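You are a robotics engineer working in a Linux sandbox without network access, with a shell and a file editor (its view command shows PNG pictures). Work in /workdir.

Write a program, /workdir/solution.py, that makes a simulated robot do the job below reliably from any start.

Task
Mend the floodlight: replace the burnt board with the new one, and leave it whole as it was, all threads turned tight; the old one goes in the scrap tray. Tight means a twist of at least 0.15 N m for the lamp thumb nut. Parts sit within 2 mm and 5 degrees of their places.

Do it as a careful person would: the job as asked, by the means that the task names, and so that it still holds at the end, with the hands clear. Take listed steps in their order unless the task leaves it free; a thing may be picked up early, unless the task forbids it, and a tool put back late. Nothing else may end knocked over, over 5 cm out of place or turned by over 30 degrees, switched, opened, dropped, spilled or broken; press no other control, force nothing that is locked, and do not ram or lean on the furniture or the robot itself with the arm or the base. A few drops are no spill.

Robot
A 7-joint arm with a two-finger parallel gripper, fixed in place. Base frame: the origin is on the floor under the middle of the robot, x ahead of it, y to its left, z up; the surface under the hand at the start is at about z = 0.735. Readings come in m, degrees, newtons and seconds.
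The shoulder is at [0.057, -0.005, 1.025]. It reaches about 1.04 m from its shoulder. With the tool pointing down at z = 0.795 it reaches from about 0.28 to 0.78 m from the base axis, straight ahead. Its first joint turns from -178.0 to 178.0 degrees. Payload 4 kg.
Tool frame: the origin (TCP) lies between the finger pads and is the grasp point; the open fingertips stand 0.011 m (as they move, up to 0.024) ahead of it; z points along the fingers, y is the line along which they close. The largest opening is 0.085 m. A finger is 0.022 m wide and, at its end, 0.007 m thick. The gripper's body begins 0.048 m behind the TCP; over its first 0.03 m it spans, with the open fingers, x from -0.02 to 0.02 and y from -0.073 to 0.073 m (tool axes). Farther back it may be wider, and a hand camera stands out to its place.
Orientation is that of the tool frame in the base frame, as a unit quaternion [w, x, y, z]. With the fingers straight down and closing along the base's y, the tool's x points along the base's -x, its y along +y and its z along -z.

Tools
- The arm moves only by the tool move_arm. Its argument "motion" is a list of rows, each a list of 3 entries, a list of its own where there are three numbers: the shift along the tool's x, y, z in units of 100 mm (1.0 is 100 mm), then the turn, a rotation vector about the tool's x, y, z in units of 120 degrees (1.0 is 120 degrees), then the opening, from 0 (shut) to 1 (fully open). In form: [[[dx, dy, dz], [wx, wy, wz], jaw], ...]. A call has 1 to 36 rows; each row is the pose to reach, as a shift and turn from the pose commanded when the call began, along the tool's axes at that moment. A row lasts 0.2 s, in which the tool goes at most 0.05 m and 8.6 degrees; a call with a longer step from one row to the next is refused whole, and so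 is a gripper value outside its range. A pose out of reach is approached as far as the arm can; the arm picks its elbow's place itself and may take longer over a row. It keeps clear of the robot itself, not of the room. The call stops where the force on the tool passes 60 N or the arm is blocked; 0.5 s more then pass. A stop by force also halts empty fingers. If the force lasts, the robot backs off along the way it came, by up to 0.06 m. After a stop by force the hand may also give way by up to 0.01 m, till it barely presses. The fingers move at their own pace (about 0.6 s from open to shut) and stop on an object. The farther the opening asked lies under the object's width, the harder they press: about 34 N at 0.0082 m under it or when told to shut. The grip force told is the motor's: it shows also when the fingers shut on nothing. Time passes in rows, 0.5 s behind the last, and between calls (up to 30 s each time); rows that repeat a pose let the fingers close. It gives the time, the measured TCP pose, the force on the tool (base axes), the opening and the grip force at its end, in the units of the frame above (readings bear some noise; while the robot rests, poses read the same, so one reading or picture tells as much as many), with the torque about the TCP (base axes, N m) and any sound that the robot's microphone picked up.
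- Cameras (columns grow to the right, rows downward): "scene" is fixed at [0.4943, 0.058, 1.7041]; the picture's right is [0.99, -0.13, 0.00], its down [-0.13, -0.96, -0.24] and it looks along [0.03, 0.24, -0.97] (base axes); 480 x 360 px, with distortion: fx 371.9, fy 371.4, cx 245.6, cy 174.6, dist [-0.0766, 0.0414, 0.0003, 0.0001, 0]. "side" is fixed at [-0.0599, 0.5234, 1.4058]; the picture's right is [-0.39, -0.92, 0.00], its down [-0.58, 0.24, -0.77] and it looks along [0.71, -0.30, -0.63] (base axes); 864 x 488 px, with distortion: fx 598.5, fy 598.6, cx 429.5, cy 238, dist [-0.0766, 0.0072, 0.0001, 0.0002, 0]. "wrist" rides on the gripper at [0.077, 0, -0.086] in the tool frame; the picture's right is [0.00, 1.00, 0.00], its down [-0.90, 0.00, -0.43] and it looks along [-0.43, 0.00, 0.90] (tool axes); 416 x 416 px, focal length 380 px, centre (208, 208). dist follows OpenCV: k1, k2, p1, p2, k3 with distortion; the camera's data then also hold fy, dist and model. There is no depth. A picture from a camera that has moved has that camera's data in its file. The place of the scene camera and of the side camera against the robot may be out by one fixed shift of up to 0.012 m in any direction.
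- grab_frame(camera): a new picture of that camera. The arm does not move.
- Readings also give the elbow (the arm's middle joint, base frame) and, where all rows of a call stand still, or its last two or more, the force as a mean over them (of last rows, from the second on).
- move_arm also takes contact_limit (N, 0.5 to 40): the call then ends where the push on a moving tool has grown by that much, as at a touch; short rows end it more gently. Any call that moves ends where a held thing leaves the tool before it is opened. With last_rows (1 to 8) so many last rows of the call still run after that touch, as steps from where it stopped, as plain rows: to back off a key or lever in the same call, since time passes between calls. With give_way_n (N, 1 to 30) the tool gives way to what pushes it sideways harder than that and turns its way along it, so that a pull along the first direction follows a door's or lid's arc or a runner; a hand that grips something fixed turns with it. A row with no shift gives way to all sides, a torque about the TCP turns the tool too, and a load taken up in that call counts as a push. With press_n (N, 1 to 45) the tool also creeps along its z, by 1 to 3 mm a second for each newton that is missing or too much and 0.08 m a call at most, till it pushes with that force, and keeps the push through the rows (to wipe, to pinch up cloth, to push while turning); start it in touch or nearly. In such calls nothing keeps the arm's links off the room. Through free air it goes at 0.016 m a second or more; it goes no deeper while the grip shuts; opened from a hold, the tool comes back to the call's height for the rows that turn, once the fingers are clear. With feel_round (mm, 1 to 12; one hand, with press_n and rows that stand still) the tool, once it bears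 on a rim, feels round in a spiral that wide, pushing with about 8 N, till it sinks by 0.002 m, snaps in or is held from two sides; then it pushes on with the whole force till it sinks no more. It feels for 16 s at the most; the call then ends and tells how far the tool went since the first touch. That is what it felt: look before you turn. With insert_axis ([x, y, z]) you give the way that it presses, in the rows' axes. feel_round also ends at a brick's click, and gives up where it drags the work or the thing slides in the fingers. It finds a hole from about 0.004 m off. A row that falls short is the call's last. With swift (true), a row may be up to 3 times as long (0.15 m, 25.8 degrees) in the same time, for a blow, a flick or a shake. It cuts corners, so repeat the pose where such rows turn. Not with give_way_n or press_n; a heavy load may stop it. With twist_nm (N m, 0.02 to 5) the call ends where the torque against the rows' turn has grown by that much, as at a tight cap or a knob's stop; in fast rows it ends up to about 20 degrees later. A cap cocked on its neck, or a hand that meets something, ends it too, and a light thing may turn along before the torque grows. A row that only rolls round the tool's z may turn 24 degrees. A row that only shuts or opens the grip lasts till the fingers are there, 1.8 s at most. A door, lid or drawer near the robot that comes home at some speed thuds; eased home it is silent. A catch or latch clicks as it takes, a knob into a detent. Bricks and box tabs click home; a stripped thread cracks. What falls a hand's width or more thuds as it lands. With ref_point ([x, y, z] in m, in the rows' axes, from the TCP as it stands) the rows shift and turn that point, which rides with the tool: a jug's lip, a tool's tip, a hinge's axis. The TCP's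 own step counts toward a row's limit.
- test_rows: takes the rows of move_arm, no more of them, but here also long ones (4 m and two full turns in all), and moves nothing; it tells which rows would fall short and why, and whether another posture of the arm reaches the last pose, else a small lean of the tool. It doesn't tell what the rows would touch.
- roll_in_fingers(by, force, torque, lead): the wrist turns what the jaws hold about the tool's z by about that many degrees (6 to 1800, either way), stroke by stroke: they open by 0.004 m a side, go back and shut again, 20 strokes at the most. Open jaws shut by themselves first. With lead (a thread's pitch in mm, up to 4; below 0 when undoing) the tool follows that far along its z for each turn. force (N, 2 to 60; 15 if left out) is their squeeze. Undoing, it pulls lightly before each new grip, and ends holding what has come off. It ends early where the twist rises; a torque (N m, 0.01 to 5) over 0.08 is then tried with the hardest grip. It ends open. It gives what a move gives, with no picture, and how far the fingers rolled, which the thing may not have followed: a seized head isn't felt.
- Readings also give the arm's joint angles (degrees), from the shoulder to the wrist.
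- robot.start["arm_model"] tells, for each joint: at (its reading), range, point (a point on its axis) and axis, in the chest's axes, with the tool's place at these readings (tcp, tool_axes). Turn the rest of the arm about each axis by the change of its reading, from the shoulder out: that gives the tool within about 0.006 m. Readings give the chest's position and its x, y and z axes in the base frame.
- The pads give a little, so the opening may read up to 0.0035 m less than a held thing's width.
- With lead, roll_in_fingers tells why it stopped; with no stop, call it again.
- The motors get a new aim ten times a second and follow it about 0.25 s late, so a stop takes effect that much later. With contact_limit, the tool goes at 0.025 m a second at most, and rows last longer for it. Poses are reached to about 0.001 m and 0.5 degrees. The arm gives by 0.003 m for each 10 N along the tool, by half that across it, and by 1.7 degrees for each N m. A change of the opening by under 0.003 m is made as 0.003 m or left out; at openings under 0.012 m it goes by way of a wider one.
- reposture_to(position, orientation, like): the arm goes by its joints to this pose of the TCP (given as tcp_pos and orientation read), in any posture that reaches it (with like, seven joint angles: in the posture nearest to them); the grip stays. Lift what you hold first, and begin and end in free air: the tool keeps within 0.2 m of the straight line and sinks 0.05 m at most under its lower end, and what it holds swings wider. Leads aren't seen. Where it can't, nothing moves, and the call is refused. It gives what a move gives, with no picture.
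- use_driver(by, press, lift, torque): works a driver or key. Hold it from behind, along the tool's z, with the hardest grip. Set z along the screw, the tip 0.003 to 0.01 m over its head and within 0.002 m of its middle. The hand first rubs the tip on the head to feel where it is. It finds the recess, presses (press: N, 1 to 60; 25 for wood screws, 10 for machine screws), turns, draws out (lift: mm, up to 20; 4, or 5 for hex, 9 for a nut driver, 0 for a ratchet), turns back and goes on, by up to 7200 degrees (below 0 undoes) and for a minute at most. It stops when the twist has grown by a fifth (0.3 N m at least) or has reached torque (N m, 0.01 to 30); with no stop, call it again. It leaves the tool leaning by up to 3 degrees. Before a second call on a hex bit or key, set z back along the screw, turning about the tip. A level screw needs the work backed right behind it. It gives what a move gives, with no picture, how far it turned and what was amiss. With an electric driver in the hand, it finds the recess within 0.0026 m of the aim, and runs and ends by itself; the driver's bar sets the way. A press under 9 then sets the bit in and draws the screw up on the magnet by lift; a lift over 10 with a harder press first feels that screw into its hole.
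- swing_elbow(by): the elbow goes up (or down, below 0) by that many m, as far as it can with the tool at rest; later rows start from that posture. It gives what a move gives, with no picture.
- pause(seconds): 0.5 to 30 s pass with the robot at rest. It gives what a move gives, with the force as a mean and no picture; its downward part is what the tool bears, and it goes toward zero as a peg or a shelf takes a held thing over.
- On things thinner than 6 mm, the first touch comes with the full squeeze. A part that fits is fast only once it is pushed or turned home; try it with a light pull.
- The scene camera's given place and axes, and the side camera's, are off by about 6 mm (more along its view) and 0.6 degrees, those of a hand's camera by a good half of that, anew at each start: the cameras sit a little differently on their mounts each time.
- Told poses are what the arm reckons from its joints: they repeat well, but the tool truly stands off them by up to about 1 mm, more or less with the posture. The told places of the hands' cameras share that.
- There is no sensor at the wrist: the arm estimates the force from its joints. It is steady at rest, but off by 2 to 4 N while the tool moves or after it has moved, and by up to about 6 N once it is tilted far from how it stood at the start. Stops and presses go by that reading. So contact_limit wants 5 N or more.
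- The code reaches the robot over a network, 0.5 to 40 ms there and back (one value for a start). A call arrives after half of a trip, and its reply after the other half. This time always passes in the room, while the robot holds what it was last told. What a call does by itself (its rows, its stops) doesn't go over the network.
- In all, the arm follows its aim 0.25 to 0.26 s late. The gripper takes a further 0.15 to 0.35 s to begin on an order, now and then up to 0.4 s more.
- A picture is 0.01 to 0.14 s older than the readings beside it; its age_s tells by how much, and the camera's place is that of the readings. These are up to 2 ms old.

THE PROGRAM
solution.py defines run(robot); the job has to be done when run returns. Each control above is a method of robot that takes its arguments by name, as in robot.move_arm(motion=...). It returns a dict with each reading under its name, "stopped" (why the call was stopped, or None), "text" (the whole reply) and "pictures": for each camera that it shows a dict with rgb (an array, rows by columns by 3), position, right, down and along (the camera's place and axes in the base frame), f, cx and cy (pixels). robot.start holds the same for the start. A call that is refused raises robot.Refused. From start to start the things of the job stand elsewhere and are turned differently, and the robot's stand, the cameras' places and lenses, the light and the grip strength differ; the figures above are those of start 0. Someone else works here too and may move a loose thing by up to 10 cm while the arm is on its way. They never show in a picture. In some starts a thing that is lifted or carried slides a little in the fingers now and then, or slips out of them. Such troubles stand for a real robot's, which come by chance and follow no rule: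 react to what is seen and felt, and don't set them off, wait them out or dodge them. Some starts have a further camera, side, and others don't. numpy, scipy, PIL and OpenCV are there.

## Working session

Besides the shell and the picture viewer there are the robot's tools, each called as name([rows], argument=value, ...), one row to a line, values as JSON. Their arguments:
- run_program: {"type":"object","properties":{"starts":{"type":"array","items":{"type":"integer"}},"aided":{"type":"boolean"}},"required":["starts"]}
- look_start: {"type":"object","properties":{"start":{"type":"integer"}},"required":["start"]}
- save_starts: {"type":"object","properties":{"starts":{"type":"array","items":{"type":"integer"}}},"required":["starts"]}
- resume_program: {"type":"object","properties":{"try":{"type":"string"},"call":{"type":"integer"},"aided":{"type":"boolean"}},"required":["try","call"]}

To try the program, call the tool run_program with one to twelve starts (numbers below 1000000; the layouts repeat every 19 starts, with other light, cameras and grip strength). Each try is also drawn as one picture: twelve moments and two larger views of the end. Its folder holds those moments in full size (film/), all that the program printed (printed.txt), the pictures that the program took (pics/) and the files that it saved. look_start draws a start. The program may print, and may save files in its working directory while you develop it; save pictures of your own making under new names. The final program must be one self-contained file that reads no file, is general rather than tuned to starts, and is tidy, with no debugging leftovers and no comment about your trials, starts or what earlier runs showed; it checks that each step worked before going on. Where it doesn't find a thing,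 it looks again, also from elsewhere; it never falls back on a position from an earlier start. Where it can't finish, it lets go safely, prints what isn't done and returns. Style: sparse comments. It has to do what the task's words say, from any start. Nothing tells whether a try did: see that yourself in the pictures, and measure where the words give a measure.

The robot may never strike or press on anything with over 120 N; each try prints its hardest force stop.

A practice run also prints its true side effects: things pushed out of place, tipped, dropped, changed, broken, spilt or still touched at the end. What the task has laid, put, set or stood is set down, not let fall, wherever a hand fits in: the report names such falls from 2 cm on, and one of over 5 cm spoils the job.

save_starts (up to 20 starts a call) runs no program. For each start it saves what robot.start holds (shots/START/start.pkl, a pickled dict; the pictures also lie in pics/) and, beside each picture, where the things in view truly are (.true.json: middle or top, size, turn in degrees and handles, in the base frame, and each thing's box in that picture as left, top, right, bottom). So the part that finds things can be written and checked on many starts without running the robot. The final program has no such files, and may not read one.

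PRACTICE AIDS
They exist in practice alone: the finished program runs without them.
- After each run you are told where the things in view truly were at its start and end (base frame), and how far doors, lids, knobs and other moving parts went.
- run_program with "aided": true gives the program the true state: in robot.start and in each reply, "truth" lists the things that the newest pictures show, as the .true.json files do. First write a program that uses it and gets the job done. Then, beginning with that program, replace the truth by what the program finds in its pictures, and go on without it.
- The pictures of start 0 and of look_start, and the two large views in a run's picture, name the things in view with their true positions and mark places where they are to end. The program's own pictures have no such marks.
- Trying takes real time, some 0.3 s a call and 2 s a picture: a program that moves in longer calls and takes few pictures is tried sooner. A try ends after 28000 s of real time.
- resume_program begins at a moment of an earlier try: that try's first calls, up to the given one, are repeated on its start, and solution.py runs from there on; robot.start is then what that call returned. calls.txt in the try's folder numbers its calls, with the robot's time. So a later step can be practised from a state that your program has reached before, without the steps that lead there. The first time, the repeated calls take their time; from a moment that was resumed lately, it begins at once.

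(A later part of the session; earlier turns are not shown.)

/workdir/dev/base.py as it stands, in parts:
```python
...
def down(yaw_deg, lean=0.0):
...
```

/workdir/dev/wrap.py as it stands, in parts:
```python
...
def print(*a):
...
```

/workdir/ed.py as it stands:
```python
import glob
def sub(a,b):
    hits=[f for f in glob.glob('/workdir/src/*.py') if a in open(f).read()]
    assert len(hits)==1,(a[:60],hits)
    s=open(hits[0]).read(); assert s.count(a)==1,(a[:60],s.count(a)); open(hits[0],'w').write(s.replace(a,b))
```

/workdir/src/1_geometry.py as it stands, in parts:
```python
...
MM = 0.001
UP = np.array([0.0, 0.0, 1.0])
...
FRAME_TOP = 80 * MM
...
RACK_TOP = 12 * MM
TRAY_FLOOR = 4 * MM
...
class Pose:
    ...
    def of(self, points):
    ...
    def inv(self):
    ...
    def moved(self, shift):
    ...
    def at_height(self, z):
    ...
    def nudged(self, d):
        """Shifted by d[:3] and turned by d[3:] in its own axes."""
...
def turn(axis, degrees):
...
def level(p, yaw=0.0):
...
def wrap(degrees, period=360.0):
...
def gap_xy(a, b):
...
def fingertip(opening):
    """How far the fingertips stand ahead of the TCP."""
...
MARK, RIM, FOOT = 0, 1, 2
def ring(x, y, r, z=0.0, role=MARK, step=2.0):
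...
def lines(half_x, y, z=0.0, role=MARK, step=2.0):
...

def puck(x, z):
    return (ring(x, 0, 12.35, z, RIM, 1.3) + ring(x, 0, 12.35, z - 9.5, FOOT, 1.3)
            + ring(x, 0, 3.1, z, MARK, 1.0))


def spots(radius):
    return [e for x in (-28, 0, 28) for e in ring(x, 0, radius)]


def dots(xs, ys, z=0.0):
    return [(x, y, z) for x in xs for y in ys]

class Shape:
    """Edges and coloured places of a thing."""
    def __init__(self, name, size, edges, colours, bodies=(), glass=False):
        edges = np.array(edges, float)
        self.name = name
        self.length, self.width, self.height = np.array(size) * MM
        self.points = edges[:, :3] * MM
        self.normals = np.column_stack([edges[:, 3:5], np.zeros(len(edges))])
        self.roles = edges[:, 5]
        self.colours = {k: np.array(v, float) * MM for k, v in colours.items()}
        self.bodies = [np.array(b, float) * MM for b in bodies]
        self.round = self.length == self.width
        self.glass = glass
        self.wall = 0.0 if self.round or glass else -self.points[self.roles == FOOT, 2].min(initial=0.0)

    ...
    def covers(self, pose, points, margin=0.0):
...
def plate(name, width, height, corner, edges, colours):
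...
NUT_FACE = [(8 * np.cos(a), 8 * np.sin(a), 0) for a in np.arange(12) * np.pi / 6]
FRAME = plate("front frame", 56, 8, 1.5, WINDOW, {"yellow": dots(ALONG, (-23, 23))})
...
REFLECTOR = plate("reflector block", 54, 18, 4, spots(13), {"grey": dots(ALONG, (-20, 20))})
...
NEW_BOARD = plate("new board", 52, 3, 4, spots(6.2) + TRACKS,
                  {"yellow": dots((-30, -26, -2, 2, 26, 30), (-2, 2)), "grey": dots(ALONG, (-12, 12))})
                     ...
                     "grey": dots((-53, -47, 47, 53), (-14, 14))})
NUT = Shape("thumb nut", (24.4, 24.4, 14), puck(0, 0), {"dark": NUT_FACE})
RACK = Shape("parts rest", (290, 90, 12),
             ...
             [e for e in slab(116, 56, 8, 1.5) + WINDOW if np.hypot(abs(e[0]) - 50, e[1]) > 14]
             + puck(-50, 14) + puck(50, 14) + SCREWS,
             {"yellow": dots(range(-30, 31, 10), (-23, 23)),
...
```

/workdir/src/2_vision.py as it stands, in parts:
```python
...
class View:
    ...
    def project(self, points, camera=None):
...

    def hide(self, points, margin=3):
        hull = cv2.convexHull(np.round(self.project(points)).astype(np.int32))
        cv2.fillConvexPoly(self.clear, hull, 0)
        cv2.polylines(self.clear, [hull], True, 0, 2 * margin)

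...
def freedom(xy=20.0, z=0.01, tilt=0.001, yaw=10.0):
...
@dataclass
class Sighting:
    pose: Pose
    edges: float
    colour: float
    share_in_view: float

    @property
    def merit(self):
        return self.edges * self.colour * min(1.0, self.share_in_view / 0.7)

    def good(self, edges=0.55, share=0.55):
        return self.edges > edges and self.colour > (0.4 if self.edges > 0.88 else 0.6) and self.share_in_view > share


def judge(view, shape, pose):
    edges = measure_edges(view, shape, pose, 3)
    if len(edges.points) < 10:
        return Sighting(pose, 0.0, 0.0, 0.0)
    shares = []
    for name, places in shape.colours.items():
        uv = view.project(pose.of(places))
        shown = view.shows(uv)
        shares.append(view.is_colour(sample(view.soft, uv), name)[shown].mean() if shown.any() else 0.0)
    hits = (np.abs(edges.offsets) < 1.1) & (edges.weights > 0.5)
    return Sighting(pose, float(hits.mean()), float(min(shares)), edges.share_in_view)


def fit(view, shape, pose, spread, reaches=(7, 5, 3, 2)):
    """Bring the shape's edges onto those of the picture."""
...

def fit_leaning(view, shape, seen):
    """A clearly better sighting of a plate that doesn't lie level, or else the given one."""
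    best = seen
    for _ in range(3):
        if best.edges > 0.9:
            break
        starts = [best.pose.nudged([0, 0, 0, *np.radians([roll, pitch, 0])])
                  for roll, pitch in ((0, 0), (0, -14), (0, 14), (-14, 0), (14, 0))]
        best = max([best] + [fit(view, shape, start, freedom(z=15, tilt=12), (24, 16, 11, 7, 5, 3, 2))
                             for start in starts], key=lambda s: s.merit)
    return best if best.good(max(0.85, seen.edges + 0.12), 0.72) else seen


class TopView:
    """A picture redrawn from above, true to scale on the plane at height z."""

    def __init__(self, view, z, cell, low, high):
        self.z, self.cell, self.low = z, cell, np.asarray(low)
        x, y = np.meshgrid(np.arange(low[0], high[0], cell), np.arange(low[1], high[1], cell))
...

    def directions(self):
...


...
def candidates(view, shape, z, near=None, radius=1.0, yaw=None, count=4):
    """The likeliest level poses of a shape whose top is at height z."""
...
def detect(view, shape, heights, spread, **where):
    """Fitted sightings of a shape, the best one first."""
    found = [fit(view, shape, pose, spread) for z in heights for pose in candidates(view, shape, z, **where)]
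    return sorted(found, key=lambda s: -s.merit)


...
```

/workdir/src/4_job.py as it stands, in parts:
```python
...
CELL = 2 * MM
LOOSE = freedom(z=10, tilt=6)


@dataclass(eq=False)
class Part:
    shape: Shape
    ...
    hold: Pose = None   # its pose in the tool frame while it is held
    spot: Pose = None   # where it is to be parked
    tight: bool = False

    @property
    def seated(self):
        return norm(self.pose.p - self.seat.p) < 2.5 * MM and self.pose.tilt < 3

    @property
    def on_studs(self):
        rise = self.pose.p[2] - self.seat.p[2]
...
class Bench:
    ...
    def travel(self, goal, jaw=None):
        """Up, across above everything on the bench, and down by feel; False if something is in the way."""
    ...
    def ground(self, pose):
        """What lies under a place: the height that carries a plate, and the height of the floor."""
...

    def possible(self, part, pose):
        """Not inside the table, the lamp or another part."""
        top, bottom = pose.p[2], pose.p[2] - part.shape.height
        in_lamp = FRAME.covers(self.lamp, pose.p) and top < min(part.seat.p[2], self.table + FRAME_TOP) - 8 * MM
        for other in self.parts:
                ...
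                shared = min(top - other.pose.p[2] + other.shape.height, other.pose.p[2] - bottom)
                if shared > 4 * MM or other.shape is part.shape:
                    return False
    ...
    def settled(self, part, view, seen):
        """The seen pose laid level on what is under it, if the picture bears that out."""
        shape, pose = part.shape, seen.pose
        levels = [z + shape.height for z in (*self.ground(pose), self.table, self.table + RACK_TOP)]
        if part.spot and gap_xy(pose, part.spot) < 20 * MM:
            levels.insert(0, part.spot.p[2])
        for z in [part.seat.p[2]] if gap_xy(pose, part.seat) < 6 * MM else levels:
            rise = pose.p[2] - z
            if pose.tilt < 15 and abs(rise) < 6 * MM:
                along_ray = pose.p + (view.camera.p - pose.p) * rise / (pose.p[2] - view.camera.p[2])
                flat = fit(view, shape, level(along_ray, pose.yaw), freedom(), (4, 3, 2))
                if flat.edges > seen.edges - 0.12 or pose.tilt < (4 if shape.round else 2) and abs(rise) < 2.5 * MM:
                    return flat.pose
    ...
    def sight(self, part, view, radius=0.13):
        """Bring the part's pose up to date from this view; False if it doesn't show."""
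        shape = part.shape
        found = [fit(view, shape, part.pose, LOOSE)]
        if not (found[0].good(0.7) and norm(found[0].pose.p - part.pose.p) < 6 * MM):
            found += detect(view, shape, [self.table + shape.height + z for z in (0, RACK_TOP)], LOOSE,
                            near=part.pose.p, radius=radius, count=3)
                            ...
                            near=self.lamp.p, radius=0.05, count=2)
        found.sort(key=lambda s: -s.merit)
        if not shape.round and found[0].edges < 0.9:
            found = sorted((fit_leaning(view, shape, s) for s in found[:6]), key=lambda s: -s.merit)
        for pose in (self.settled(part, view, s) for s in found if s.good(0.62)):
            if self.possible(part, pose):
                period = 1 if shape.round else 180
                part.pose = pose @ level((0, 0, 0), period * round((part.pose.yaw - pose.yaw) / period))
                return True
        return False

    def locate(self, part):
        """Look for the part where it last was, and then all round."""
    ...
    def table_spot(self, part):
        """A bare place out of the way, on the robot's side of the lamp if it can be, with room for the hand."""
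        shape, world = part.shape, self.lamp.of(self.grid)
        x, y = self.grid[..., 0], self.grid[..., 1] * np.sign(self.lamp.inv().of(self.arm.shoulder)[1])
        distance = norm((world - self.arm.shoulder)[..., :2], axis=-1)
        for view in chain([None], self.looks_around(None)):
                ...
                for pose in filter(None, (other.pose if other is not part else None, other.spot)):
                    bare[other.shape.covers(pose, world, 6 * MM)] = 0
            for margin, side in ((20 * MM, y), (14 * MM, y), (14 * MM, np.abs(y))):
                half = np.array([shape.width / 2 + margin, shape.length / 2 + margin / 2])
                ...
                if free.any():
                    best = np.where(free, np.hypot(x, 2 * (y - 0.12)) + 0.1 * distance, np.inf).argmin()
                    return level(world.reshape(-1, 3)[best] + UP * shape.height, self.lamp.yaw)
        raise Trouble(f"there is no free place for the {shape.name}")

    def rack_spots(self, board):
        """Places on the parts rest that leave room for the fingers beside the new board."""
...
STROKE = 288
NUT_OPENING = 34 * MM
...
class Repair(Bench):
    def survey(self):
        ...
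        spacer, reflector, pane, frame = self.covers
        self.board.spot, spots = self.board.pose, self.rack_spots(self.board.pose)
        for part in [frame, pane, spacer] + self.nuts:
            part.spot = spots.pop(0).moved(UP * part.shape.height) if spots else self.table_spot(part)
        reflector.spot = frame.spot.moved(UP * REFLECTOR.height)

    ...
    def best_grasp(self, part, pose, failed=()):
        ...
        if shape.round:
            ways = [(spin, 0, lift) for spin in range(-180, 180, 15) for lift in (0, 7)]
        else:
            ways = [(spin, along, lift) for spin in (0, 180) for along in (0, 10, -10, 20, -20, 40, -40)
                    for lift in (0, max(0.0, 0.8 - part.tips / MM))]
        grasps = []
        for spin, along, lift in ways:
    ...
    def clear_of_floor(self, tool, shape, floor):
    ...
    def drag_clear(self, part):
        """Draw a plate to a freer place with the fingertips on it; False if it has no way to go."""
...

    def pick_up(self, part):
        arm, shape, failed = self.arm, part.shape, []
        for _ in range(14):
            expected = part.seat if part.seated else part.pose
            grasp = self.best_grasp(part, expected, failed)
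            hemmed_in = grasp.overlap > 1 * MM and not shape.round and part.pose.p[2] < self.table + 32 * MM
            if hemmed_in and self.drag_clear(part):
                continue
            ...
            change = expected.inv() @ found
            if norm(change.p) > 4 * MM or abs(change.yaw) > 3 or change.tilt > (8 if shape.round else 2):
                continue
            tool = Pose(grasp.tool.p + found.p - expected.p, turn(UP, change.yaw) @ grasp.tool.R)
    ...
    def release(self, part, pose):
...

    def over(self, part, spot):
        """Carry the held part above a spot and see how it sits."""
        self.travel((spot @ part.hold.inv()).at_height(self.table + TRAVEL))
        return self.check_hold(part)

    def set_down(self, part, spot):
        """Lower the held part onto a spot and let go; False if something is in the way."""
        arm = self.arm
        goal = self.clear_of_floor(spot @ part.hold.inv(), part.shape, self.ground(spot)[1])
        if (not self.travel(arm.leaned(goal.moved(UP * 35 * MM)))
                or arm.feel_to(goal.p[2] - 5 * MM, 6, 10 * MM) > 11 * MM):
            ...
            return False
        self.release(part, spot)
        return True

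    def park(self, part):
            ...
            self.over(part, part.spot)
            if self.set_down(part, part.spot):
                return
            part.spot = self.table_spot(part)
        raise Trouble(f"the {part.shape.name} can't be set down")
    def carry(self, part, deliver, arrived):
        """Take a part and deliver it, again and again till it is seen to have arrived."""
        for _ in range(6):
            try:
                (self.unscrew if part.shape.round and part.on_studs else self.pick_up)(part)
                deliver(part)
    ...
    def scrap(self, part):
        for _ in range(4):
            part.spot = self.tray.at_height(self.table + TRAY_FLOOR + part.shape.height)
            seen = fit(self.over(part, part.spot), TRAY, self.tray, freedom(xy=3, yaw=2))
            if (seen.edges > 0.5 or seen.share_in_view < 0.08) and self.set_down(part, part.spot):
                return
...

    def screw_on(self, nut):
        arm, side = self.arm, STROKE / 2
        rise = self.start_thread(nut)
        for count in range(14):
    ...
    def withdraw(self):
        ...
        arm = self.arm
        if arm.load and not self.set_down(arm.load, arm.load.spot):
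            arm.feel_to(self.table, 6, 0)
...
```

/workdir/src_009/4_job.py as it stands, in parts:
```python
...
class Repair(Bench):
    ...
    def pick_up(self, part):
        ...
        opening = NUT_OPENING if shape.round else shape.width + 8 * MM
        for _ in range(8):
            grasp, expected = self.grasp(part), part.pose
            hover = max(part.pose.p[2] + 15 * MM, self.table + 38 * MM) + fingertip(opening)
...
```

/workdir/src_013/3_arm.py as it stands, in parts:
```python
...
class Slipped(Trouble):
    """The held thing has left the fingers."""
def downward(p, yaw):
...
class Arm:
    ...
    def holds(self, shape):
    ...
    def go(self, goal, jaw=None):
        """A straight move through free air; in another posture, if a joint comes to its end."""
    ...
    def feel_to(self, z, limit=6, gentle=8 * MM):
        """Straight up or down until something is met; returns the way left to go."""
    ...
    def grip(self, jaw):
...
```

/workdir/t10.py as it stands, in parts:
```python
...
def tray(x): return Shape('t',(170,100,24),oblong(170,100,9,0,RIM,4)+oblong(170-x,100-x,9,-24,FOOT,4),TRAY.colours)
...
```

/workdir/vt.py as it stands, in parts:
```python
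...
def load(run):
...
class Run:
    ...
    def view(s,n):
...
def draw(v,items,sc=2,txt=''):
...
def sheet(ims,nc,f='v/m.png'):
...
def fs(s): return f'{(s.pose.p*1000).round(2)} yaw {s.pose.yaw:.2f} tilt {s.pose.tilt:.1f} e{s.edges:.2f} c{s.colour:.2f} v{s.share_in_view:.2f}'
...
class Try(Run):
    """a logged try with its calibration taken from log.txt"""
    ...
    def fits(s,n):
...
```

View /workdir/v/m.png

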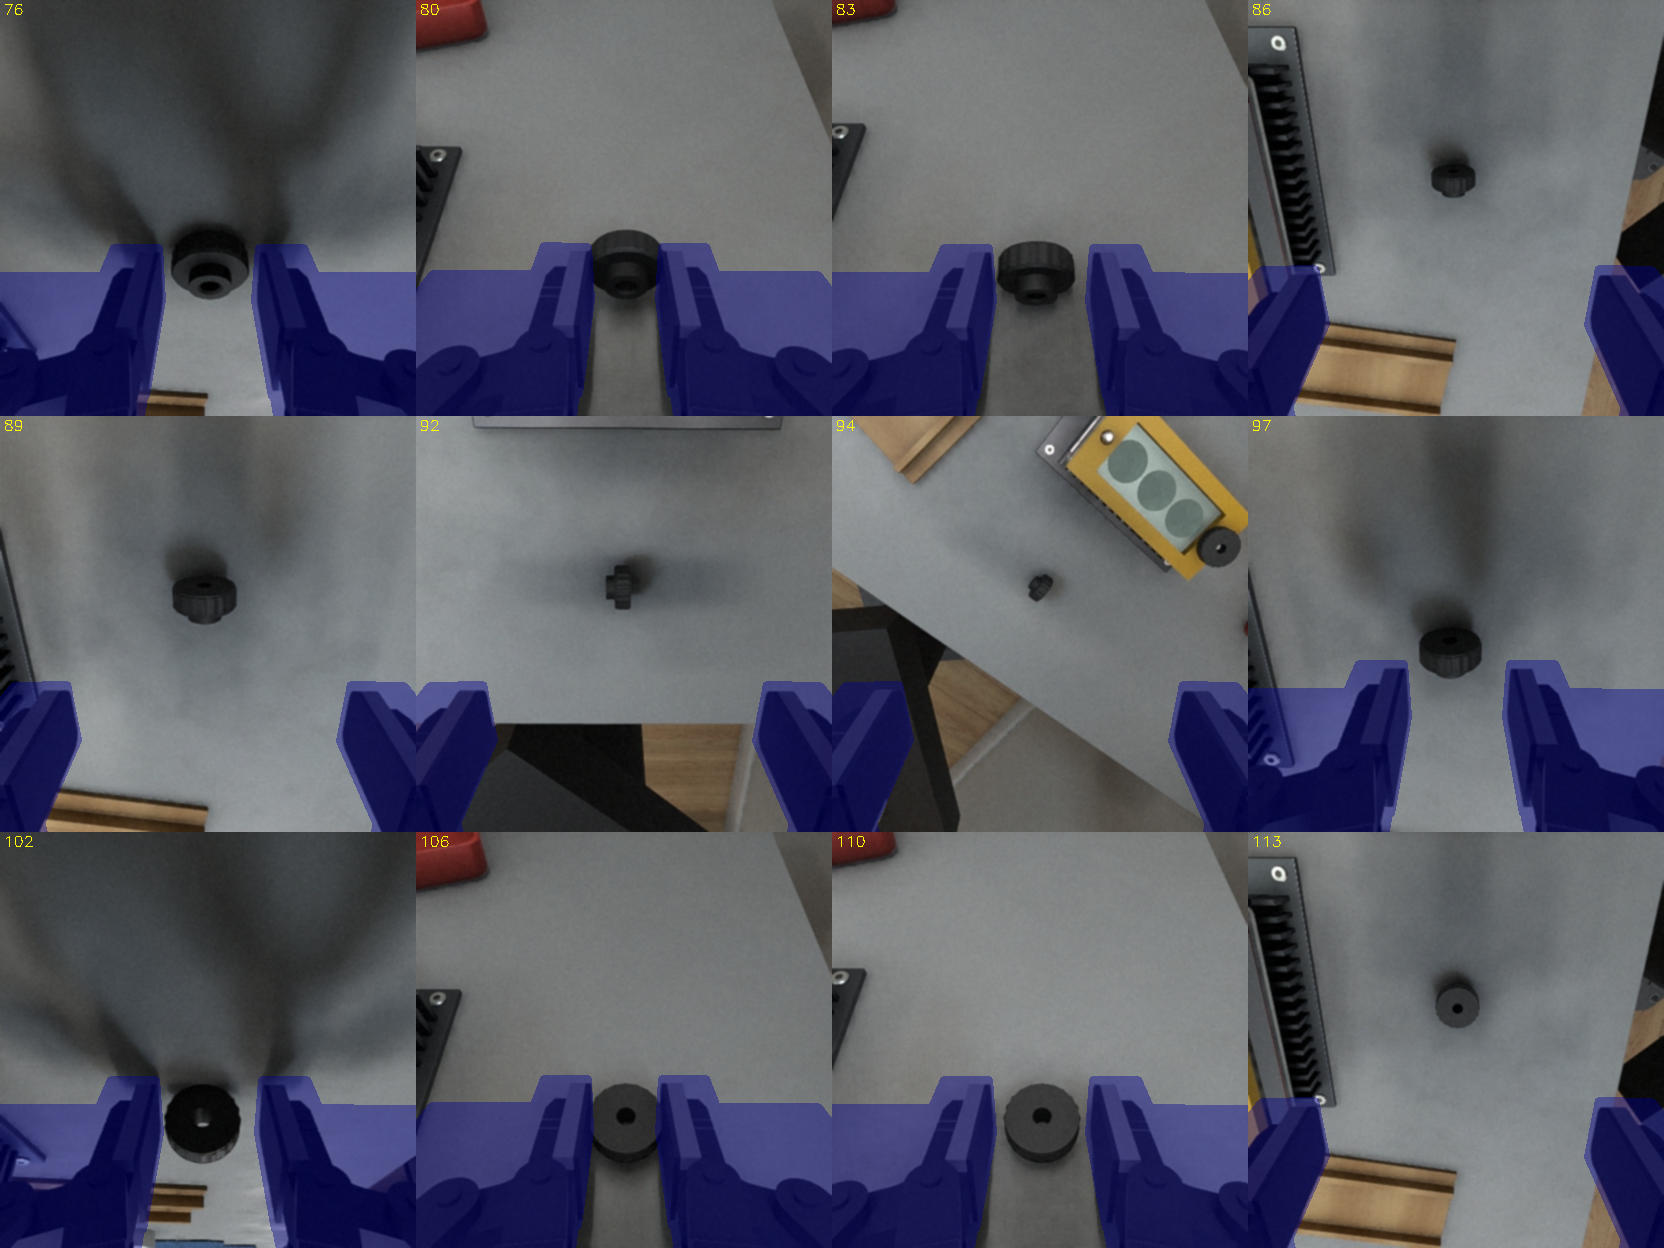

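```bash
cd /workdir && python3 - <<'E'
from ed import sub
sub('''def spots(radius):''','''def disc_on_edge(x, radius, facing):
    """The upper and the lower arc of an upright disc whose middle is a nut's radius down."""
    a = np.radians(np.arange(-50, 51, 75 / radius))
    return [(x, radius * s, radius * c * up - 12.2, facing, 0, role)
            for up, role in ((1, RIM), (-1, FOOT)) for c, s in zip(np.cos(a), np.sin(a))]


def spots(radius):''')
sub('''RACK = Shape(''','''NUT_OVER = Shape("thumb nut", (24.4, 24.4, 14), puck(0, -4.5)[:-19] + ring(0, 0, 3.1, step=1) + ring(0, 0, 7, step=1.3),
                 {"dark": NUT_FACE})
NUT_ON_EDGE = Shape("thumb nut", (18.5, 24.4, 24.4),
                    disc_on_edge(-4.75, 12.2, -1) + disc_on_edge(4.75, 12.2, 1) + disc_on_edge(9.25, 7, 1)
                    + lines(4, 12.3, -12.2, step=1) + [(x + 7.3, *e) for x, *e in lines(1.3, 7, -12.2, step=1.3)],
                    {"dark": dots((-2, 2), (-8, -4, 0, 4, 8), -8)})
RACK = Shape(''')
E
cat > t26.py <<'E'
from vt import *
t=Try('014_start59'); t.log=pickle.load(open('runs/015_start59/log.pkl','rb'))
ims=[]; z=t.lamp.p[2]-0.08
LOOSE=freedom(z=10,tilt=6)
NUT_ON_EDGE.wall=float(sys.argv[1])
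for n in (83,86,89,92,94,97,102,113):
    v=t.view(n); sh=NUT_ON_EDGE
    t0=time.process_time()
    f=detect(v,sh,[z+sh.height],freedom(),near=np.array([.314,.245,0]),radius=0.13,count=3)
    f+=[fit(v,sh,s.pose@level((0,0,0),180),freedom()) for s in f]
    print(n,f'{time.process_time()-t0:.1f}',*[fs(s) for s in sorted(f,key=lambda s:-s.merit)[:2]],sep='\n   ')
    for o in (NUT,NUT_OVER): print('   other',[fs(s) for s in detect(v,o,[z+o.height],LOOSE,near=np.array([.314,.245,0]),radius=0.13,count=3)[:1]])
    s=fit(v,sh,level([.3141,.2445,z+sh.height],135),freedom()); print('   true',fs(s),'\n   back',fs(fit(v,sh,s.pose@level((0,0,0),180),freedom())))
    u=v.project(s.pose.of([[0,0,-.012]]))[0].astype(int)*4
    v2=t.view(n); im=draw(v,[(sh,s.pose)],4)[max(0,u[1]-200):u[1]+200,max(0,u[0]-200):u[0]+200]; ims.append(im)
sheet(ims,4)
E
python3 t26.py 0
```

```text
83
   0.5
   [312.95 248.16 759.9 ] yaw 134.59 tilt 0.0 e0.62 c1.00 v1.00
   [312.69 247.93 759.9 ] yaw -46.01 tilt 0.0 e0.56 c1.00 v1.00
   other ['[312.88 248.34 751.26] yaw -0.02 tilt 3.9 e0.49 c1.00 v1.00']
   other ['[311.59 249.24 755.81] yaw -0.12 tilt 2.1 e0.39 c1.00 v1.00']
   true [314.88 245.75 759.9 ] yaw 137.66 tilt 0.0 e0.34 c1.00 v1.00 
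   back [315.02 245.95 759.9 ] yaw -42.66 tilt 0.0 e0.35 c1.00 v1.00
86
   0.5
   [418.63 269.83 759.9 ] yaw 136.22 tilt 0.0 e0.49 c1.00 v1.00
   [385.88 298.65 759.9 ] yaw 143.21 tilt 0.0 e0.46 c1.00 v1.00
   other ['[316.59 244.84 755.94] yaw 0.00 tilt 0.7 e0.64 c1.00 v1.00']
   other ['[316.14 245.64 759.29] yaw -0.02 tilt 1.7 e0.50 c1.00 v1.00']
   true [314.27 247.65 759.9 ] yaw 137.09 tilt 0.0 e0.74 c1.00 v1.00 
   back [314.25 247.36 759.9 ] yaw -42.98 tilt 0.0 e0.62 c1.00 v1.00
89
   0.4
   [314.26 247.86 759.9 ] yaw 137.35 tilt 0.0 e0.63 c1.00 v1.00
   [321.13 241.28 759.9 ] yaw -45.86 tilt 0.0 e0.54 c1.00 v1.00
   other ['[316.34 244.9  755.7 ] yaw -0.03 tilt 1.0 e0.50 c1.00 v1.00']
   other ['[316.21 245.16 760.61] yaw 0.02 tilt 2.7 e0.47 c1.00 v1.00']
   true [314.02 247.58 759.9 ] yaw 136.93 tilt 0.0 e0.62 c1.00 v1.00 
   back [314.31 247.87 759.9 ] yaw -43.27 tilt 0.0 e0.51 c1.00 v1.00
92
   0.6
   [316.92 250.42 759.9 ] yaw 134.64 tilt 0.0 e0.75 c1.00 v1.00
   [316.91 250.26 759.9 ] yaw -44.87 tilt 0.0 e0.60 c1.00 v1.00
   other ['[319.53 249.21 747.23] yaw 0.09 tilt 1.9 e0.60 c1.00 v1.00']
   other ['[316.58 246.94 747.72] yaw 0.00 tilt 1.9 e0.56 c1.00 v1.00']
   true [312.78 246.33 759.9 ] yaw 134.79 tilt 0.0 e0.71 c1.00 v1.00 
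   back [312.86 246.29 759.9 ] yaw -44.82 tilt 0.0 e0.68 c1.00 v1.00
94
   0.5
   [313.83 247.14 759.9 ] yaw 134.39 tilt 0.0 e0.81 c1.00 v1.00
   [314.35 247.72 759.9 ] yaw -48.92 tilt 0.0 e0.60 c1.00 v1.00
   other ['[313.36 251.28 744.86] yaw 6.29 tilt 1.7 e0.49 c1.00 v1.00']
   other ['[318.24 252.03 750.13] yaw -0.06 tilt 3.6 e0.45 c1.00 v1.00']
   true [313.78 247.11 759.9 ] yaw 133.67 tilt 0.0 e0.79 c1.00 v1.00 
   back [314.3  247.73 759.9 ] yaw -49.64 tilt 0.0 e0.59 c1.00 v1.00
97
   0.5
   [313.73 247.54 759.9 ] yaw 136.44 tilt 0.0 e0.62 c1.00 v1.00
   [313.33 247.13 759.9 ] yaw -44.84 tilt 0.0 e0.51 c1.00 v1.00
   other ['[315.92 245.45 754.86] yaw -0.06 tilt 1.4 e0.53 c1.00 v1.00']
   other ['[317.64 243.73 760.42] yaw 0.26 tilt 5.7 e0.44 c1.00 v1.00']
   true [313.72 247.53 759.9 ] yaw 136.31 tilt 0.0 e0.62 c1.00 v1.00 
   back [313.41 247.19 759.9 ] yaw -44.51 tilt 0.0 e0.53 c1.00 v1.00
102
   0.5
   [331.78 222.37 759.9 ] yaw -126.92 tilt 0.0 e0.24 c0.90 v0.87
   [339.73 218.29 759.9 ] yaw 50.68 tilt 0.0 e0.26 c0.60 v1.00
   other ['[321.66 241.02 752.73] yaw -0.22 tilt 9.9 e0.31 c1.00 v0.95']
   other ['[312.57 249.23 755.45] yaw 0.16 tilt 1.9 e0.34 c0.92 v0.99']
   true [313.06 247.48 759.9 ] yaw 131.83 tilt 0.0 e0.34 c1.00 v1.00 
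   back [313.33 247.44 759.9 ] yaw -53.14 tilt 0.0 e0.24 c1.00 v1.00
113
   0.5
   [420.79 263.22 759.9 ] yaw 139.80 tilt 0.0 e0.51 c0.90 v1.00
   [418.12 270.15 759.9 ] yaw -43.53 tilt 0.0 e0.46 c1.00 v1.00
   other ['[314.9  243.81 753.17] yaw 0.04 tilt 2.4 e0.97 c1.00 v1.00']
   other ['[315.94 242.73 758.92] yaw 0.04 tilt 3.9 e0.62 c1.00 v1.00']
   true [313.43 245.38 759.9 ] yaw 134.53 tilt 0.0 e0.41 c1.00 v1.00 
   back [313.98 244.84 759.9 ] yaw -44.92 tilt 0.0 e0.46 c1.00 v1.00
```

View /workdir/v/m.png

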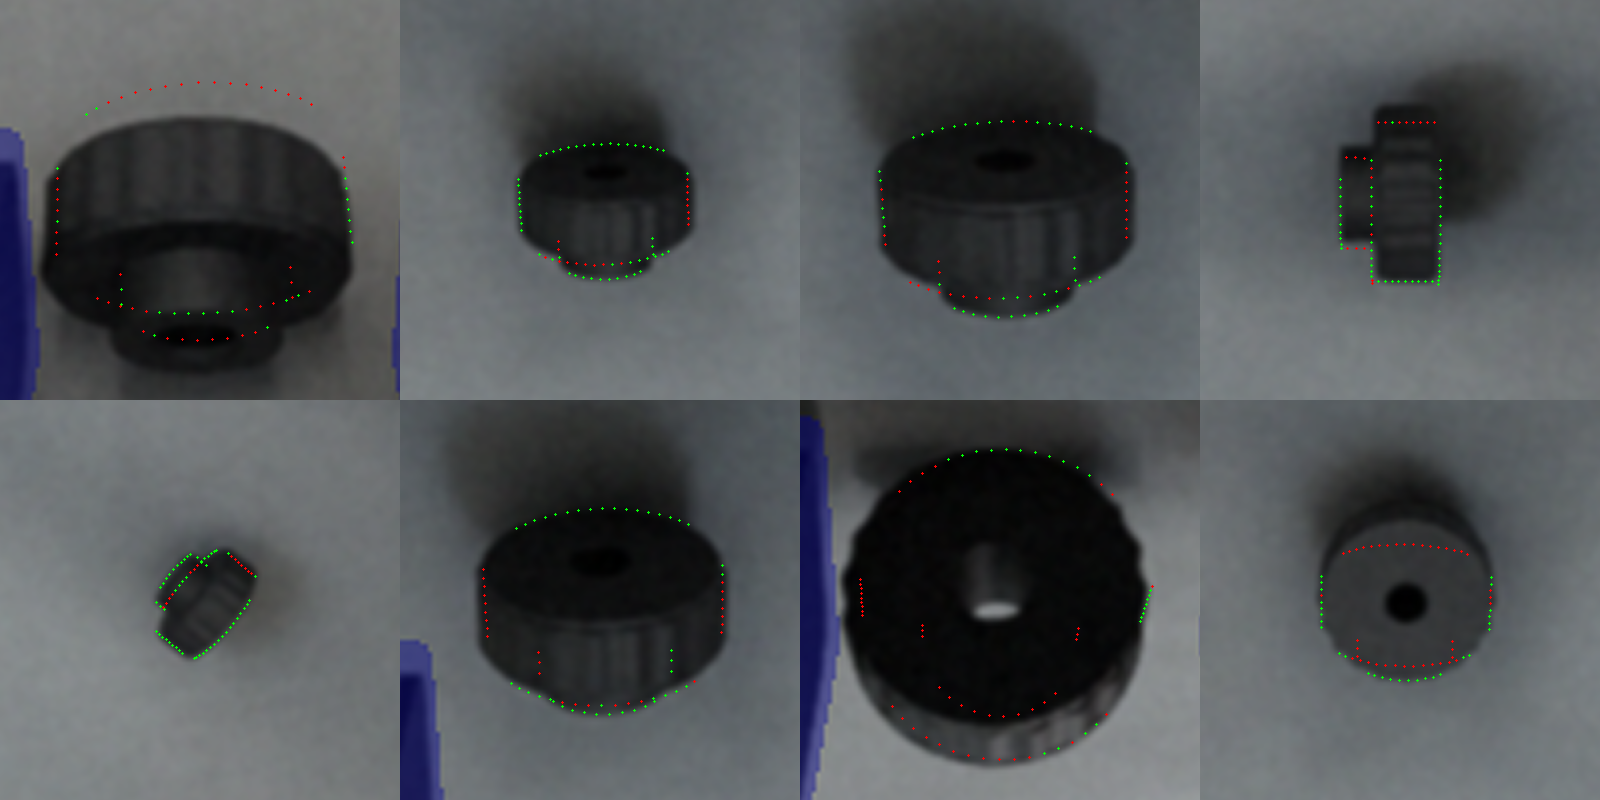

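```bash
cd /workdir && python3 - <<'E'
from ed import sub
sub('''def puck(x, z):
    return (ring(x, 0, 12.35, z, RIM, 1.3) + ring(x, 0, 12.35, z - 9.5, FOOT, 1.3)
            + ring(x, 0, 3.1, z, MARK, 1.0))


def disc_on_edge(x, radius, facing):
    """The upper and the lower arc of an upright disc whose middle is a nut's radius down."""
    a = np.radians(np.arange(-50, 51, 75 / radius))
    return [(x, radius * s, radius * c * up - 12.2, facing, 0, role)
            for up, role in ((1, RIM), (-1, FOOT)) for c, s in zip(np.cos(a), np.sin(a))]
''','''def knob(x, z, collar=0.0):
    """A thumb nut's head and its hole, which ends in the collar if that is on top."""
    return (ring(x, 0, 12.35, z - collar, RIM, 1.3) + ring(x, 0, 12.35, z - collar - 9.5, FOOT, 1.3)
            + ring(x, 0, 3.1, z, MARK, 1.0))


def arcs(x, radius, angles):
    """The upper and the lower rim of a face of a thumb nut that stands on its edge."""
    return [(x, side * radius * np.sin(a), up * radius * np.cos(a) - 12.2, np.sign(x), 0, role)
            for up, role in ((1, RIM), (-1, FOOT)) for side in (-1, 1) for a in np.radians(angles)]
''')
sub('''puck(0, 0), {"dark"''','''knob(0, 0), {"dark"''')
sub('''puck(-50, 14) + puck(50, 14)''','''knob(-50, 14) + knob(50, 14)''')
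sub('''NUT_OVER = Shape("thumb nut", (24.4, 24.4, 14), puck(0, -4.5)[:-19] + ring(0, 0, 3.1, step=1) + ring(0, 0, 7, step=1.3),
                 {"dark": NUT_FACE})
NUT_ON_EDGE = Shape("thumb nut", (18.5, 24.4, 24.4),
                    disc_on_edge(-4.75, 12.2, -1) + disc_on_edge(4.75, 12.2, 1) + disc_on_edge(9.25, 7, 1)
                    + lines(4, 12.3, -12.2, step=1) + [(x + 7.3, *e) for x, *e in lines(1.3, 7, -12.2, step=1.3)],
                    {"dark": dots((-2, 2), (-8, -4, 0, 4, 8), -8)})
''','''NUT_OVER = Shape(NUT.name, (24.4, 24.4, 14), knob(0, 0, 4.5) + ring(0, 0, 7, step=1.3), {"dark": NUT_FACE})
NUT_ON_EDGE = Shape(NUT.name, (18.5, 24.4, 24.4),
                    arcs(-4.75, 12.2, range(3, 60, 6)) + arcs(4.75, 12.2, range(39, 60, 5))
                    + arcs(9.25, 7, range(5, 50, 10)) + lines(3.6, 12.75, -12.2, step=0.9),
                    {"dark": dots((-2, 2), (-8, -4, 0, 4, 8), -8)})
HEAD_DEPTH = {NUT: 4.75 * MM, NUT_OVER: 9.25 * MM, NUT_ON_EDGE: 12.2 * MM}
''')
sub('''        self.wall = 0.0 if self.round or glass else -self''','''        self.wall = 0.0 if self.length < 30 * MM or glass else -self''')
sub('''class Sighting:
    pose: Pose''','''class Sighting:
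    shape: Shape
    pose: Pose''')
sub('Sighting(pose, 0.0','Sighting(shape, pose, 0.0')
sub('Sighting(pose, float(hits','Sighting(shape, pose, float(hits')
sub('''def fit_leaning(view, shape, seen):''','''def fit_leaning(view, seen):''')
sub('''[fit(view, shape, start, freedom(z=15, tilt=12), (24''','''[fit(view, seen.shape, start, freedom(z=15, tilt=12), (24''')
sub('''class TopView:''','''def fit_posture(view, seen, floor):
    """A nut that is roughly where it was seen: upright, upside down or on its edge."""
    head = seen.pose.of([0, 0, -HEAD_DEPTH[seen.shape]])
    upright, over = (fit(view, shape, level(head + UP * HEAD_DEPTH[shape]), LOOSE) for shape in (NUT, NUT_OVER))
    if over.good(0.74) or upright.good(0.8):
        return over if over.good(0.74) else upright
    top = view.on_ray(head, floor + 12.2 * MM) + UP * 12.2 * MM
    on_edge = [fit(view, NUT_ON_EDGE, level(top, yaw), freedom(), (9, 7, 5, 3, 2)) for yaw in range(0, 360, 20)]
    return max([seen, upright, over] + [s for s in on_edge if s.good(0.7)], key=lambda s: s.merit)


class TopView:''')
sub('''    def hide(self, points''','''    def on_ray(self, point, z):
        """The point at height z that the picture shows in the same place."""
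        return point + (self.camera.p - point) * (z - point[2]) / (self.camera.p[2] - point[2])

    def hide(self, points''')
sub('''LOOSE = freedom(z=10, tilt=6)
''','')
sub('''@dataclass
class Sighting:''','''LOOSE = freedom(z=10, tilt=6)


@dataclass
class Sighting:''')
sub('''    @property
    def seated(self):''','''    @property
    def is_nut(self):
        return self.shape in HEAD_DEPTH

    @property
    def seated(self):''')
sub('''    def possible(self, part, pose):
        """Not inside the table, the lamp or another part."""
        top, bottom = pose.p[2], pose.p[2] - part.shape.height
''','''    def possible(self, part, shape, pose):
        """Not inside the table, the lamp or another part."""
        top, bottom = pose.p[2], pose.p[2] - shape.height
''')
sub('other.shape is part.shape:','other.is_nut and part.is_nut:')
sub('''        shape, pose = part.shape, seen.pose
        levels = [z + shape.height for z in (*self.ground(pose), self.table, self.table + RACK_TOP)]
        if part.spot and gap_xy(pose, part.spot) < 20 * MM:
            levels.insert(0, part.spot.p[2])
        for z in [part.seat.p[2]] if gap_xy(pose, part.seat) < 6 * MM else levels:
            rise = pose.p[2] - z
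            if pose.tilt < 15 and abs(rise) < 6 * MM:
                along_ray = pose.p + (view.camera.p - pose.p) * rise / (pose.p[2] - view.camera.p[2])
                flat = fit(view, shape, level(along_ray, pose.yaw), freedom(), (4, 3, 2))
''','''        shape, pose = seen.shape, seen.pose
        under = [*self.ground(pose), self.table, self.table + RACK_TOP]
        if part.spot and gap_xy(pose, part.spot) < 20 * MM:
            under.insert(0, part.spot.p[2])
        for z in [part.seat.p[2]] if gap_xy(pose, part.seat) < 6 * MM else np.add(under, shape.height):
            rise = pose.p[2] - z
            if pose.tilt < 15 and abs(rise) < 6 * MM:
                flat = fit(view, shape, level(view.on_ray(pose.p, z), pose.yaw), freedom(), (4, 3, 2))
''')
sub('''        shape = part.shape
        found = [fit(view, shape, part.pose, LOOSE)]
        if not (found[0].good(0.7) and norm(found[0].pose.p - part.pose.p) < 6 * MM):
''','''        found = [fit(view, part.shape, part.pose, LOOSE)]
        if not (found[0].good(0.7) and norm(found[0].pose.p - part.pose.p) < 6 * MM):
            shape = NUT if part.is_nut else part.shape
''')
sub('''        found.sort(key=lambda s: -s.merit)
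        if not shape.round and found[0].edges < 0.9:
            found = sorted((fit_leaning(view, shape, s) for s in found[:6]), key=lambda s: -s.merit)
        for pose in (self.settled(part, view, s) for s in found if s.good(0.62)):
            if self.possible(part, pose):
                period = 1 if shape.round else 180
                part.pose = pose @ level((0, 0, 0), period * round((part.pose.yaw - pose.yaw) / period))
                return True
        return False
''','''        found = best_first(found)[:7]
        if part.is_nut:
            found = [fit_posture(view, s, self.ground(s.pose)[1]) for s in found if s.good(0.4)]
        elif found[0].edges < 0.9:
            found = [fit_leaning(view, s) for s in found]
        for seen in best_first(s for s in found if s.good(0.62)):
            pose = self.settled(part, view, seen)
            if self.possible(part, seen.shape, pose):
                if seen.shape is part.shape:
                    period = 1 if part.shape.round else 180
                    pose = pose @ level((0, 0, 0), period * round((part.pose.yaw - pose.yaw) / period))
                part.shape, part.pose = seen.shape, pose
                return True
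        return False
''')
sub('''    found = [fit(view, shape, pose, spread) for z in heights for pose in candidates(view, shape, z, **where)]
    return sorted(found, key=lambda s: -s.merit)
''','''    return best_first(fit(view, shape, pose, spread) for z in heights for pose in candidates(view, shape, z, **where))
''')
sub('''def judge(view''','''def best_first(sightings):
    return sorted(sightings, key=lambda s: -s.merit)


def judge(view''')
# spots now name the surface under a part
sub('''    spot: Pose = None   # where it is to be parked''','''    spot: Pose = None   # the place that it is to be parked on''')
sub('''                    best = np.where(free, np.hypot(x, 2 * (y - 0.12)) + 0.1 * distance, np.inf).argmin()
                    return level(world.reshape(-1, 3)[best] + UP * shape.height, self.lamp.yaw)
''','''                    best = np.where(free, np.hypot(x + 0.1, y - 0.13), np.inf).argmin()
                    return level(world.reshape(-1, 3)[best], self.lamp.yaw + 180 * (from_tray < 0))
''')
sub('''        x, y = self.grid[..., 0], self.grid[..., 1] * np.sign(self.lamp.inv().of(self.arm.shoulder)[1])
''','''        from_tray = -np.sign(self.lamp.inv().of(self.tray.p)[0])
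        x, y = self.grid[..., 0] * from_tray, self.grid[..., 1] * np.sign(self.lamp.inv().of(self.arm.shoulder)[1])
''')
sub('''                    bare[other.shape.covers(pose, world, 6 * MM)] = 0
''','''                    room = 25 * MM if part.is_nut and not other.is_nut else 6 * MM
                    bare[other.shape.covers(pose, world, room)] = 0
''')
sub('''        self.board.spot, spots = self.board.pose, self.rack_spots(self.board.pose)
''','''        self.board.spot, spots = self.board.pose.moved(-UP * NEW_BOARD.height), self.rack_spots(self.board.pose)
''')
sub('''spots.pop(0).moved(UP * part.shape.height) if spots''','''spots.pop(0) if spots''')
sub('''frame.spot.moved(UP * REFLECTOR.height)''','''frame.spot.moved(UP * FRAME.height)''')
sub('''    def over(self, part, spot):
        """Carry the held part above a spot and see how it sits."""
        self.travel((spot @ part.hold.inv())''','''    def over(self, part, place):
        """Carry the held part above a place and see how it sits."""
        self.travel((place @ part.hold.inv())''')
sub('''    def set_down(self, part, spot):
        """Lower the held part onto a spot and let go; False if something is in the way."""
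        arm = self.arm
        goal = self.clear_of_floor(spot @ part.hold.inv(), part.shape, self.ground(spot)[1])
''','''    def set_down(self, part):
        """Lower the held part onto its spot and let go; False if something is in the way."""
        arm, rest = self.arm, part.spot.moved(UP * part.shape.height)
        goal = self.clear_of_floor(rest @ part.hold.inv(), part.shape, self.ground(rest)[1])
''')
sub('''        self.release(part, spot)
        return True''','''        self.release(part, rest)
        return True''')
sub('''            if self.set_down(part, part.spot):
                return
            part.spot = self.table''','''            if self.set_down(part):
                return
            part.spot = self.table''')
sub('''self.tray.at_height(self.table + TRAY_FLOOR + part.shape.height)''','''self.tray.at_height(self.table + TRAY_FLOOR)''')
sub(''' and self.set_down(part, part.spot):''',''' and self.set_down(part):''')
sub('''self.set_down(arm.load, arm.load.spot)''','''self.set_down(arm.load)''')
sub('''            ways = [(spin, along, lift) for spin in (0, 180) for along in (0, 10, -10, 20, -20, 40, -40)
                    for lift in (0, max(0.0, 0.8 - part.tips / MM))]
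''','''            ways = list(product((0, 180), (0,) if part.is_nut else (0, 10, -10, 20, -20, 40, -40),
                                (0, max(0.0, 0.8 - part.tips / MM))))
''')
sub('''            ways = [(spin, 0, lift) for spin in range(-180, 180, 15) for lift in (0, 7)]
''','''            ways = list(product(range(-180, 180, 15), (0,), (0, 7) if shape is NUT else (0, 3)))
''')
sub('''        arm, shape, failed = self.arm, part.shape, []
        for _ in range(14):
            expected = part.seat if part.seated else part.pose
''','''        arm, failed = self.arm, []
        for _ in range(14):
            shape, expected = part.shape, part.seat if part.seated else part.pose
''')
sub('''not shape.round and part.pose.p[2] < self.table + 32 * MM
            if hemmed_in and self.drag_clear(part):''','''not part.is_nut and part.pose.p[2] < self.table + 32 * MM
            if hemmed_in and (self.drag_clear(part) or self.move_nuts_from(part)):''')
sub('''            if norm(change.p) > 4 * MM or abs(change.yaw) > 3 or change.tilt > (8 if shape.round else 2):
''','''            leeway = 8 if part.is_nut else 2.5
            if part.shape is not shape or norm(change.p) > 4 * MM or max(abs(change.yaw), change.tilt) > leeway:
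''')
sub('''    def pick_up(self, part):''','''    def move_nuts_from(self, plate):
        near = [nut for nut in self.nuts if not nut.on_studs and plate.shape.covers(plate.pose, nut.pose.p, 45 * MM)]
        for nut in near:
            nut.spot = self.table_spot(nut)
            self.carry(nut, self.park, lambda part: part.parked)
        return bool(near)

    def pick_up(self, part):''')
sub('''(self.unscrew if part.shape.round and part.on_studs''','''(self.unscrew if part.shape is NUT and part.on_studs''')
sub('''    def screw_on(self, nut):
        arm, side = self.arm, STROKE / 2
''','''    def quarter_turn(self, nut):
        """Tip a nut from its face onto its edge, or from there onto its collar, by leaning the hand over."""
        arm, on_edge = self.arm, nut.shape is NUT_ON_EDGE
        after, x, z, lean = (NUT, -4, -4, -30) if on_edge else (NUT_ON_EDGE, 3, -1.4, -20)
        yaw = (nut.pose if on_edge else nut.spot).yaw
        result = level(nut.pose.at_height(self.table + after.height).p, yaw)
        hold = Pose([x * MM, 0, z * MM + fingertip(NUT.width)])
        start, end = (downward(head, yaw + 180) @ Pose(R=turn([0, 1, 0], degrees)) @ hold.inv()
                      for head, degrees in ((nut.pose.p - UP * HEAD_DEPTH[nut.shape], lean),
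                                            (result.p - UP * HEAD_DEPTH[after], 60)))
        if self.travel(start.moved(UP * 25 * MM), NUT_OPENING) and arm.feel_to(start.p[2], 8, 4 * MM) < 1.5 * MM:
            arm.grip(0)
            if arm.holds(NUT):
                arm.go(start.moved(UP * 25 * MM))
                arm.go(end.moved(UP * 15 * MM))
                arm.feel_to(end.p[2] - 1.5 * MM, 6, 8 * MM)
                nut.shape, nut.pose = after, result
            arm.grip(NUT_OPENING)
        self.rise()

    def turn_up(self, nut):
        self.park(nut)
        for _ in range(3):
            self.locate(nut)
            aligned = nut.shape is NUT_OVER or abs(wrap(nut.pose.yaw - nut.spot.yaw)) < 20
            if nut.shape is NUT or not (nut.parked and aligned):
                break
            self.quarter_turn(nut)

    def screw_on(self, nut):
        arm, side = self.arm, STROKE / 2
        if nut.shape is not NUT:
            self.turn_up(nut)
            raise Slipped("the thumb nut had fallen over")
''')
sub('''        for _ in range(6):
            try:''','''        for _ in range(8):
            try:''')
E
grep -n "spot" src/4_job.py | cut -c1-140
cat > t27.py <<'E'
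from vt import *
class Fake: pass
import collections
def job(T):
    rb=Fake(); rb.start=T.log[0][2]; J=Repair(rb); J.lamp=T.lamp; J.table=T.lamp.p[2]-FRAME_TOP; return J
nm={NUT:'up',NUT_OVER:'OVER',NUT_ON_EDGE:'EDGE'}
def test(T,J,n,pose):
    seat=min((J.lamp.nudged([x,0,NUT.height,0,0,0]) for x in (.05,-.05)),key=lambda s:gap_xy(s,pose))
    p=Part(NUT,seat,pose,2*MM); J.parts=[p]; v=T.view(n); t0=time.process_time()
    ok=J.sight(p,v,0.02)
    return ok,p,judge(v,p.shape,p.pose).edges,time.process_time()-t0
if __name__=='__main__':
    t=Try('014_start59'); t.log=pickle.load(open('runs/015_start59/log.pkl','rb')); J=job(t)
    for n in (86,89,92,94,97,113):
        ok,p,e,dt=test(t,J,n,level([.314,.2445,.749])); print(n,ok,nm[p.shape],(p.pose.p*1000).round(1),round(p.pose.yaw),round(e,2),round(dt,2))
    cnt=collections.Counter(); ov=[]
    for name in sorted(glob.glob('runs/01[1-4]_*'))+sorted(glob.glob('runs/009_*')):
        name=name[5:]
        try: T=Try(name)
        except Exception: continue
        J=job(T)
        for n in T.pics:
            tag=T.log[n][3]; f=T.fits(n)
            if not f or f[0][0].name!='thumb nut' or 'check_hold' in tag or 'start_thread' in tag or 'over' in tag or 'rise' in tag or 'screw' in tag: continue
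            k=n-1
            if T.log[k][0]!='grab_frame' and T.log[k][2]['grip_width']<0.03: continue
            v=T.view(n); s=fit(v,NUT,f[0][1],LOOSE)
            if not s.good(0.55): continue
            ok,p,e,dt=test(T,J,n,f[0][1]); key=nm[p.shape] if ok else 'none'; cnt[name,key]+=1
            if key=='up': ov.append(fit(v,NUT_OVER,level(s.pose.p+UP*4.5*MM),LOOSE).edges)
            if key!='up' and name not in('014_start56','014_start57','014_start59') or key not in ('OVER',) and name in ('014_start56','014_start57','014_start59') and s.pose.p[2]<.7475: print(name,n,tag,key,fs(s),round(e,2))
    print({k:v for k,v in cnt.items() if k[1]!='up'},sum(v for k,v in cnt.items() if k[1]=='up'),np.percentile(ov,[50,90,99,100]))
E
python3 t27.py
```

```text
14:    spot: Pose = None   # the place that it is to be parked on
32:        return gap_xy(self.pose, self.spot) < 10 * MM and self.pose.tilt < 10
178:        if part.spot and gap_xy(pose, part.spot) < 20 * MM:
179:            under.insert(0, part.spot.p[2])
250:    def table_spot(self, part):
261:                for pose in filter(None, (other.pose if other is not part else None, other.spot)):
274:    def rack_spots(self, board):
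279:        spots = [self.arm.handy(self.rack @ level((way * x * MM, 0, 0), 90)) for x in (-117, -44, 29)]
280:        return [s for s in spots if gap_xy(s, board) > 70 * MM and self.overlap(s.of(FRAME.points) + UP * 10 * MM) < 0
327:        self.board.spot, spots = self.board.pose.moved(-UP * NEW_BOARD.height), self.rack_spots(self.board.pose)
329:            part.spot = spots.pop(0) if spots else self.table_spot(part)
330:        reflector.spot = frame.spot.moved(UP * FRAME.height)
402:            nut.spot = self.table_spot(nut)
491:        """Lower the held part onto its spot and let go; False if something is in the way."""
492:        arm, rest = self.arm, part.spot.moved(UP * part.shape.height)
503:            self.over(part, part.spot)
506:            part.spot = self.table_spot(part)
542:            part.spot = self.tray.at_height(self.table + TRAY_FLOOR)
543:            seen = fit(self.over(part, part.spot), TRAY, self.tray, freedom(xy=3, yaw=2))
659:        yaw = (nut.pose if on_edge else nut.spot).yaw
679:            aligned = nut.shape is NUT_OVER or abs(wrap(nut.pose.yaw - nut.spot.yaw)) < 20
86 True EDGE [314.1 247.5 759.9] 137 1.0 1.27
89 True EDGE [313.9 247.5 759.9] 136 0.93 0.9
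92 True EDGE [314.4 247.9 759.9] 136 0.79 1.55
94 True EDGE [314.1 247.3 759.9] 135 1.0 0.96
97 True EDGE [313.9 247.7 759.9] 136 1.0 1.02
113 True up [313.9 244.8 749.5] 0 0.94 0.03
014_start56 356 pick_up up [413.9  202.73 744.38] yaw 135.58 tilt 4.8 e0.76 c1.00 v1.00 0.76
014_start57 320 pick_up up [438.86 197.09 743.6 ] yaw 136.11 tilt 4.0 e0.72 c1.00 v1.00 0.72
014_start57 338 locate>look_at up [449.55 182.02 745.57] yaw 135.97 tilt 5.2 e0.77 c1.00 v1.00 0.76
{('014_start56', 'OVER'): 7, ('014_start57', 'OVER'): 11, ('014_start59', 'OVER'): 33} 207 [0.56756757 0.66666667 0.70216216 0.73873874]
```

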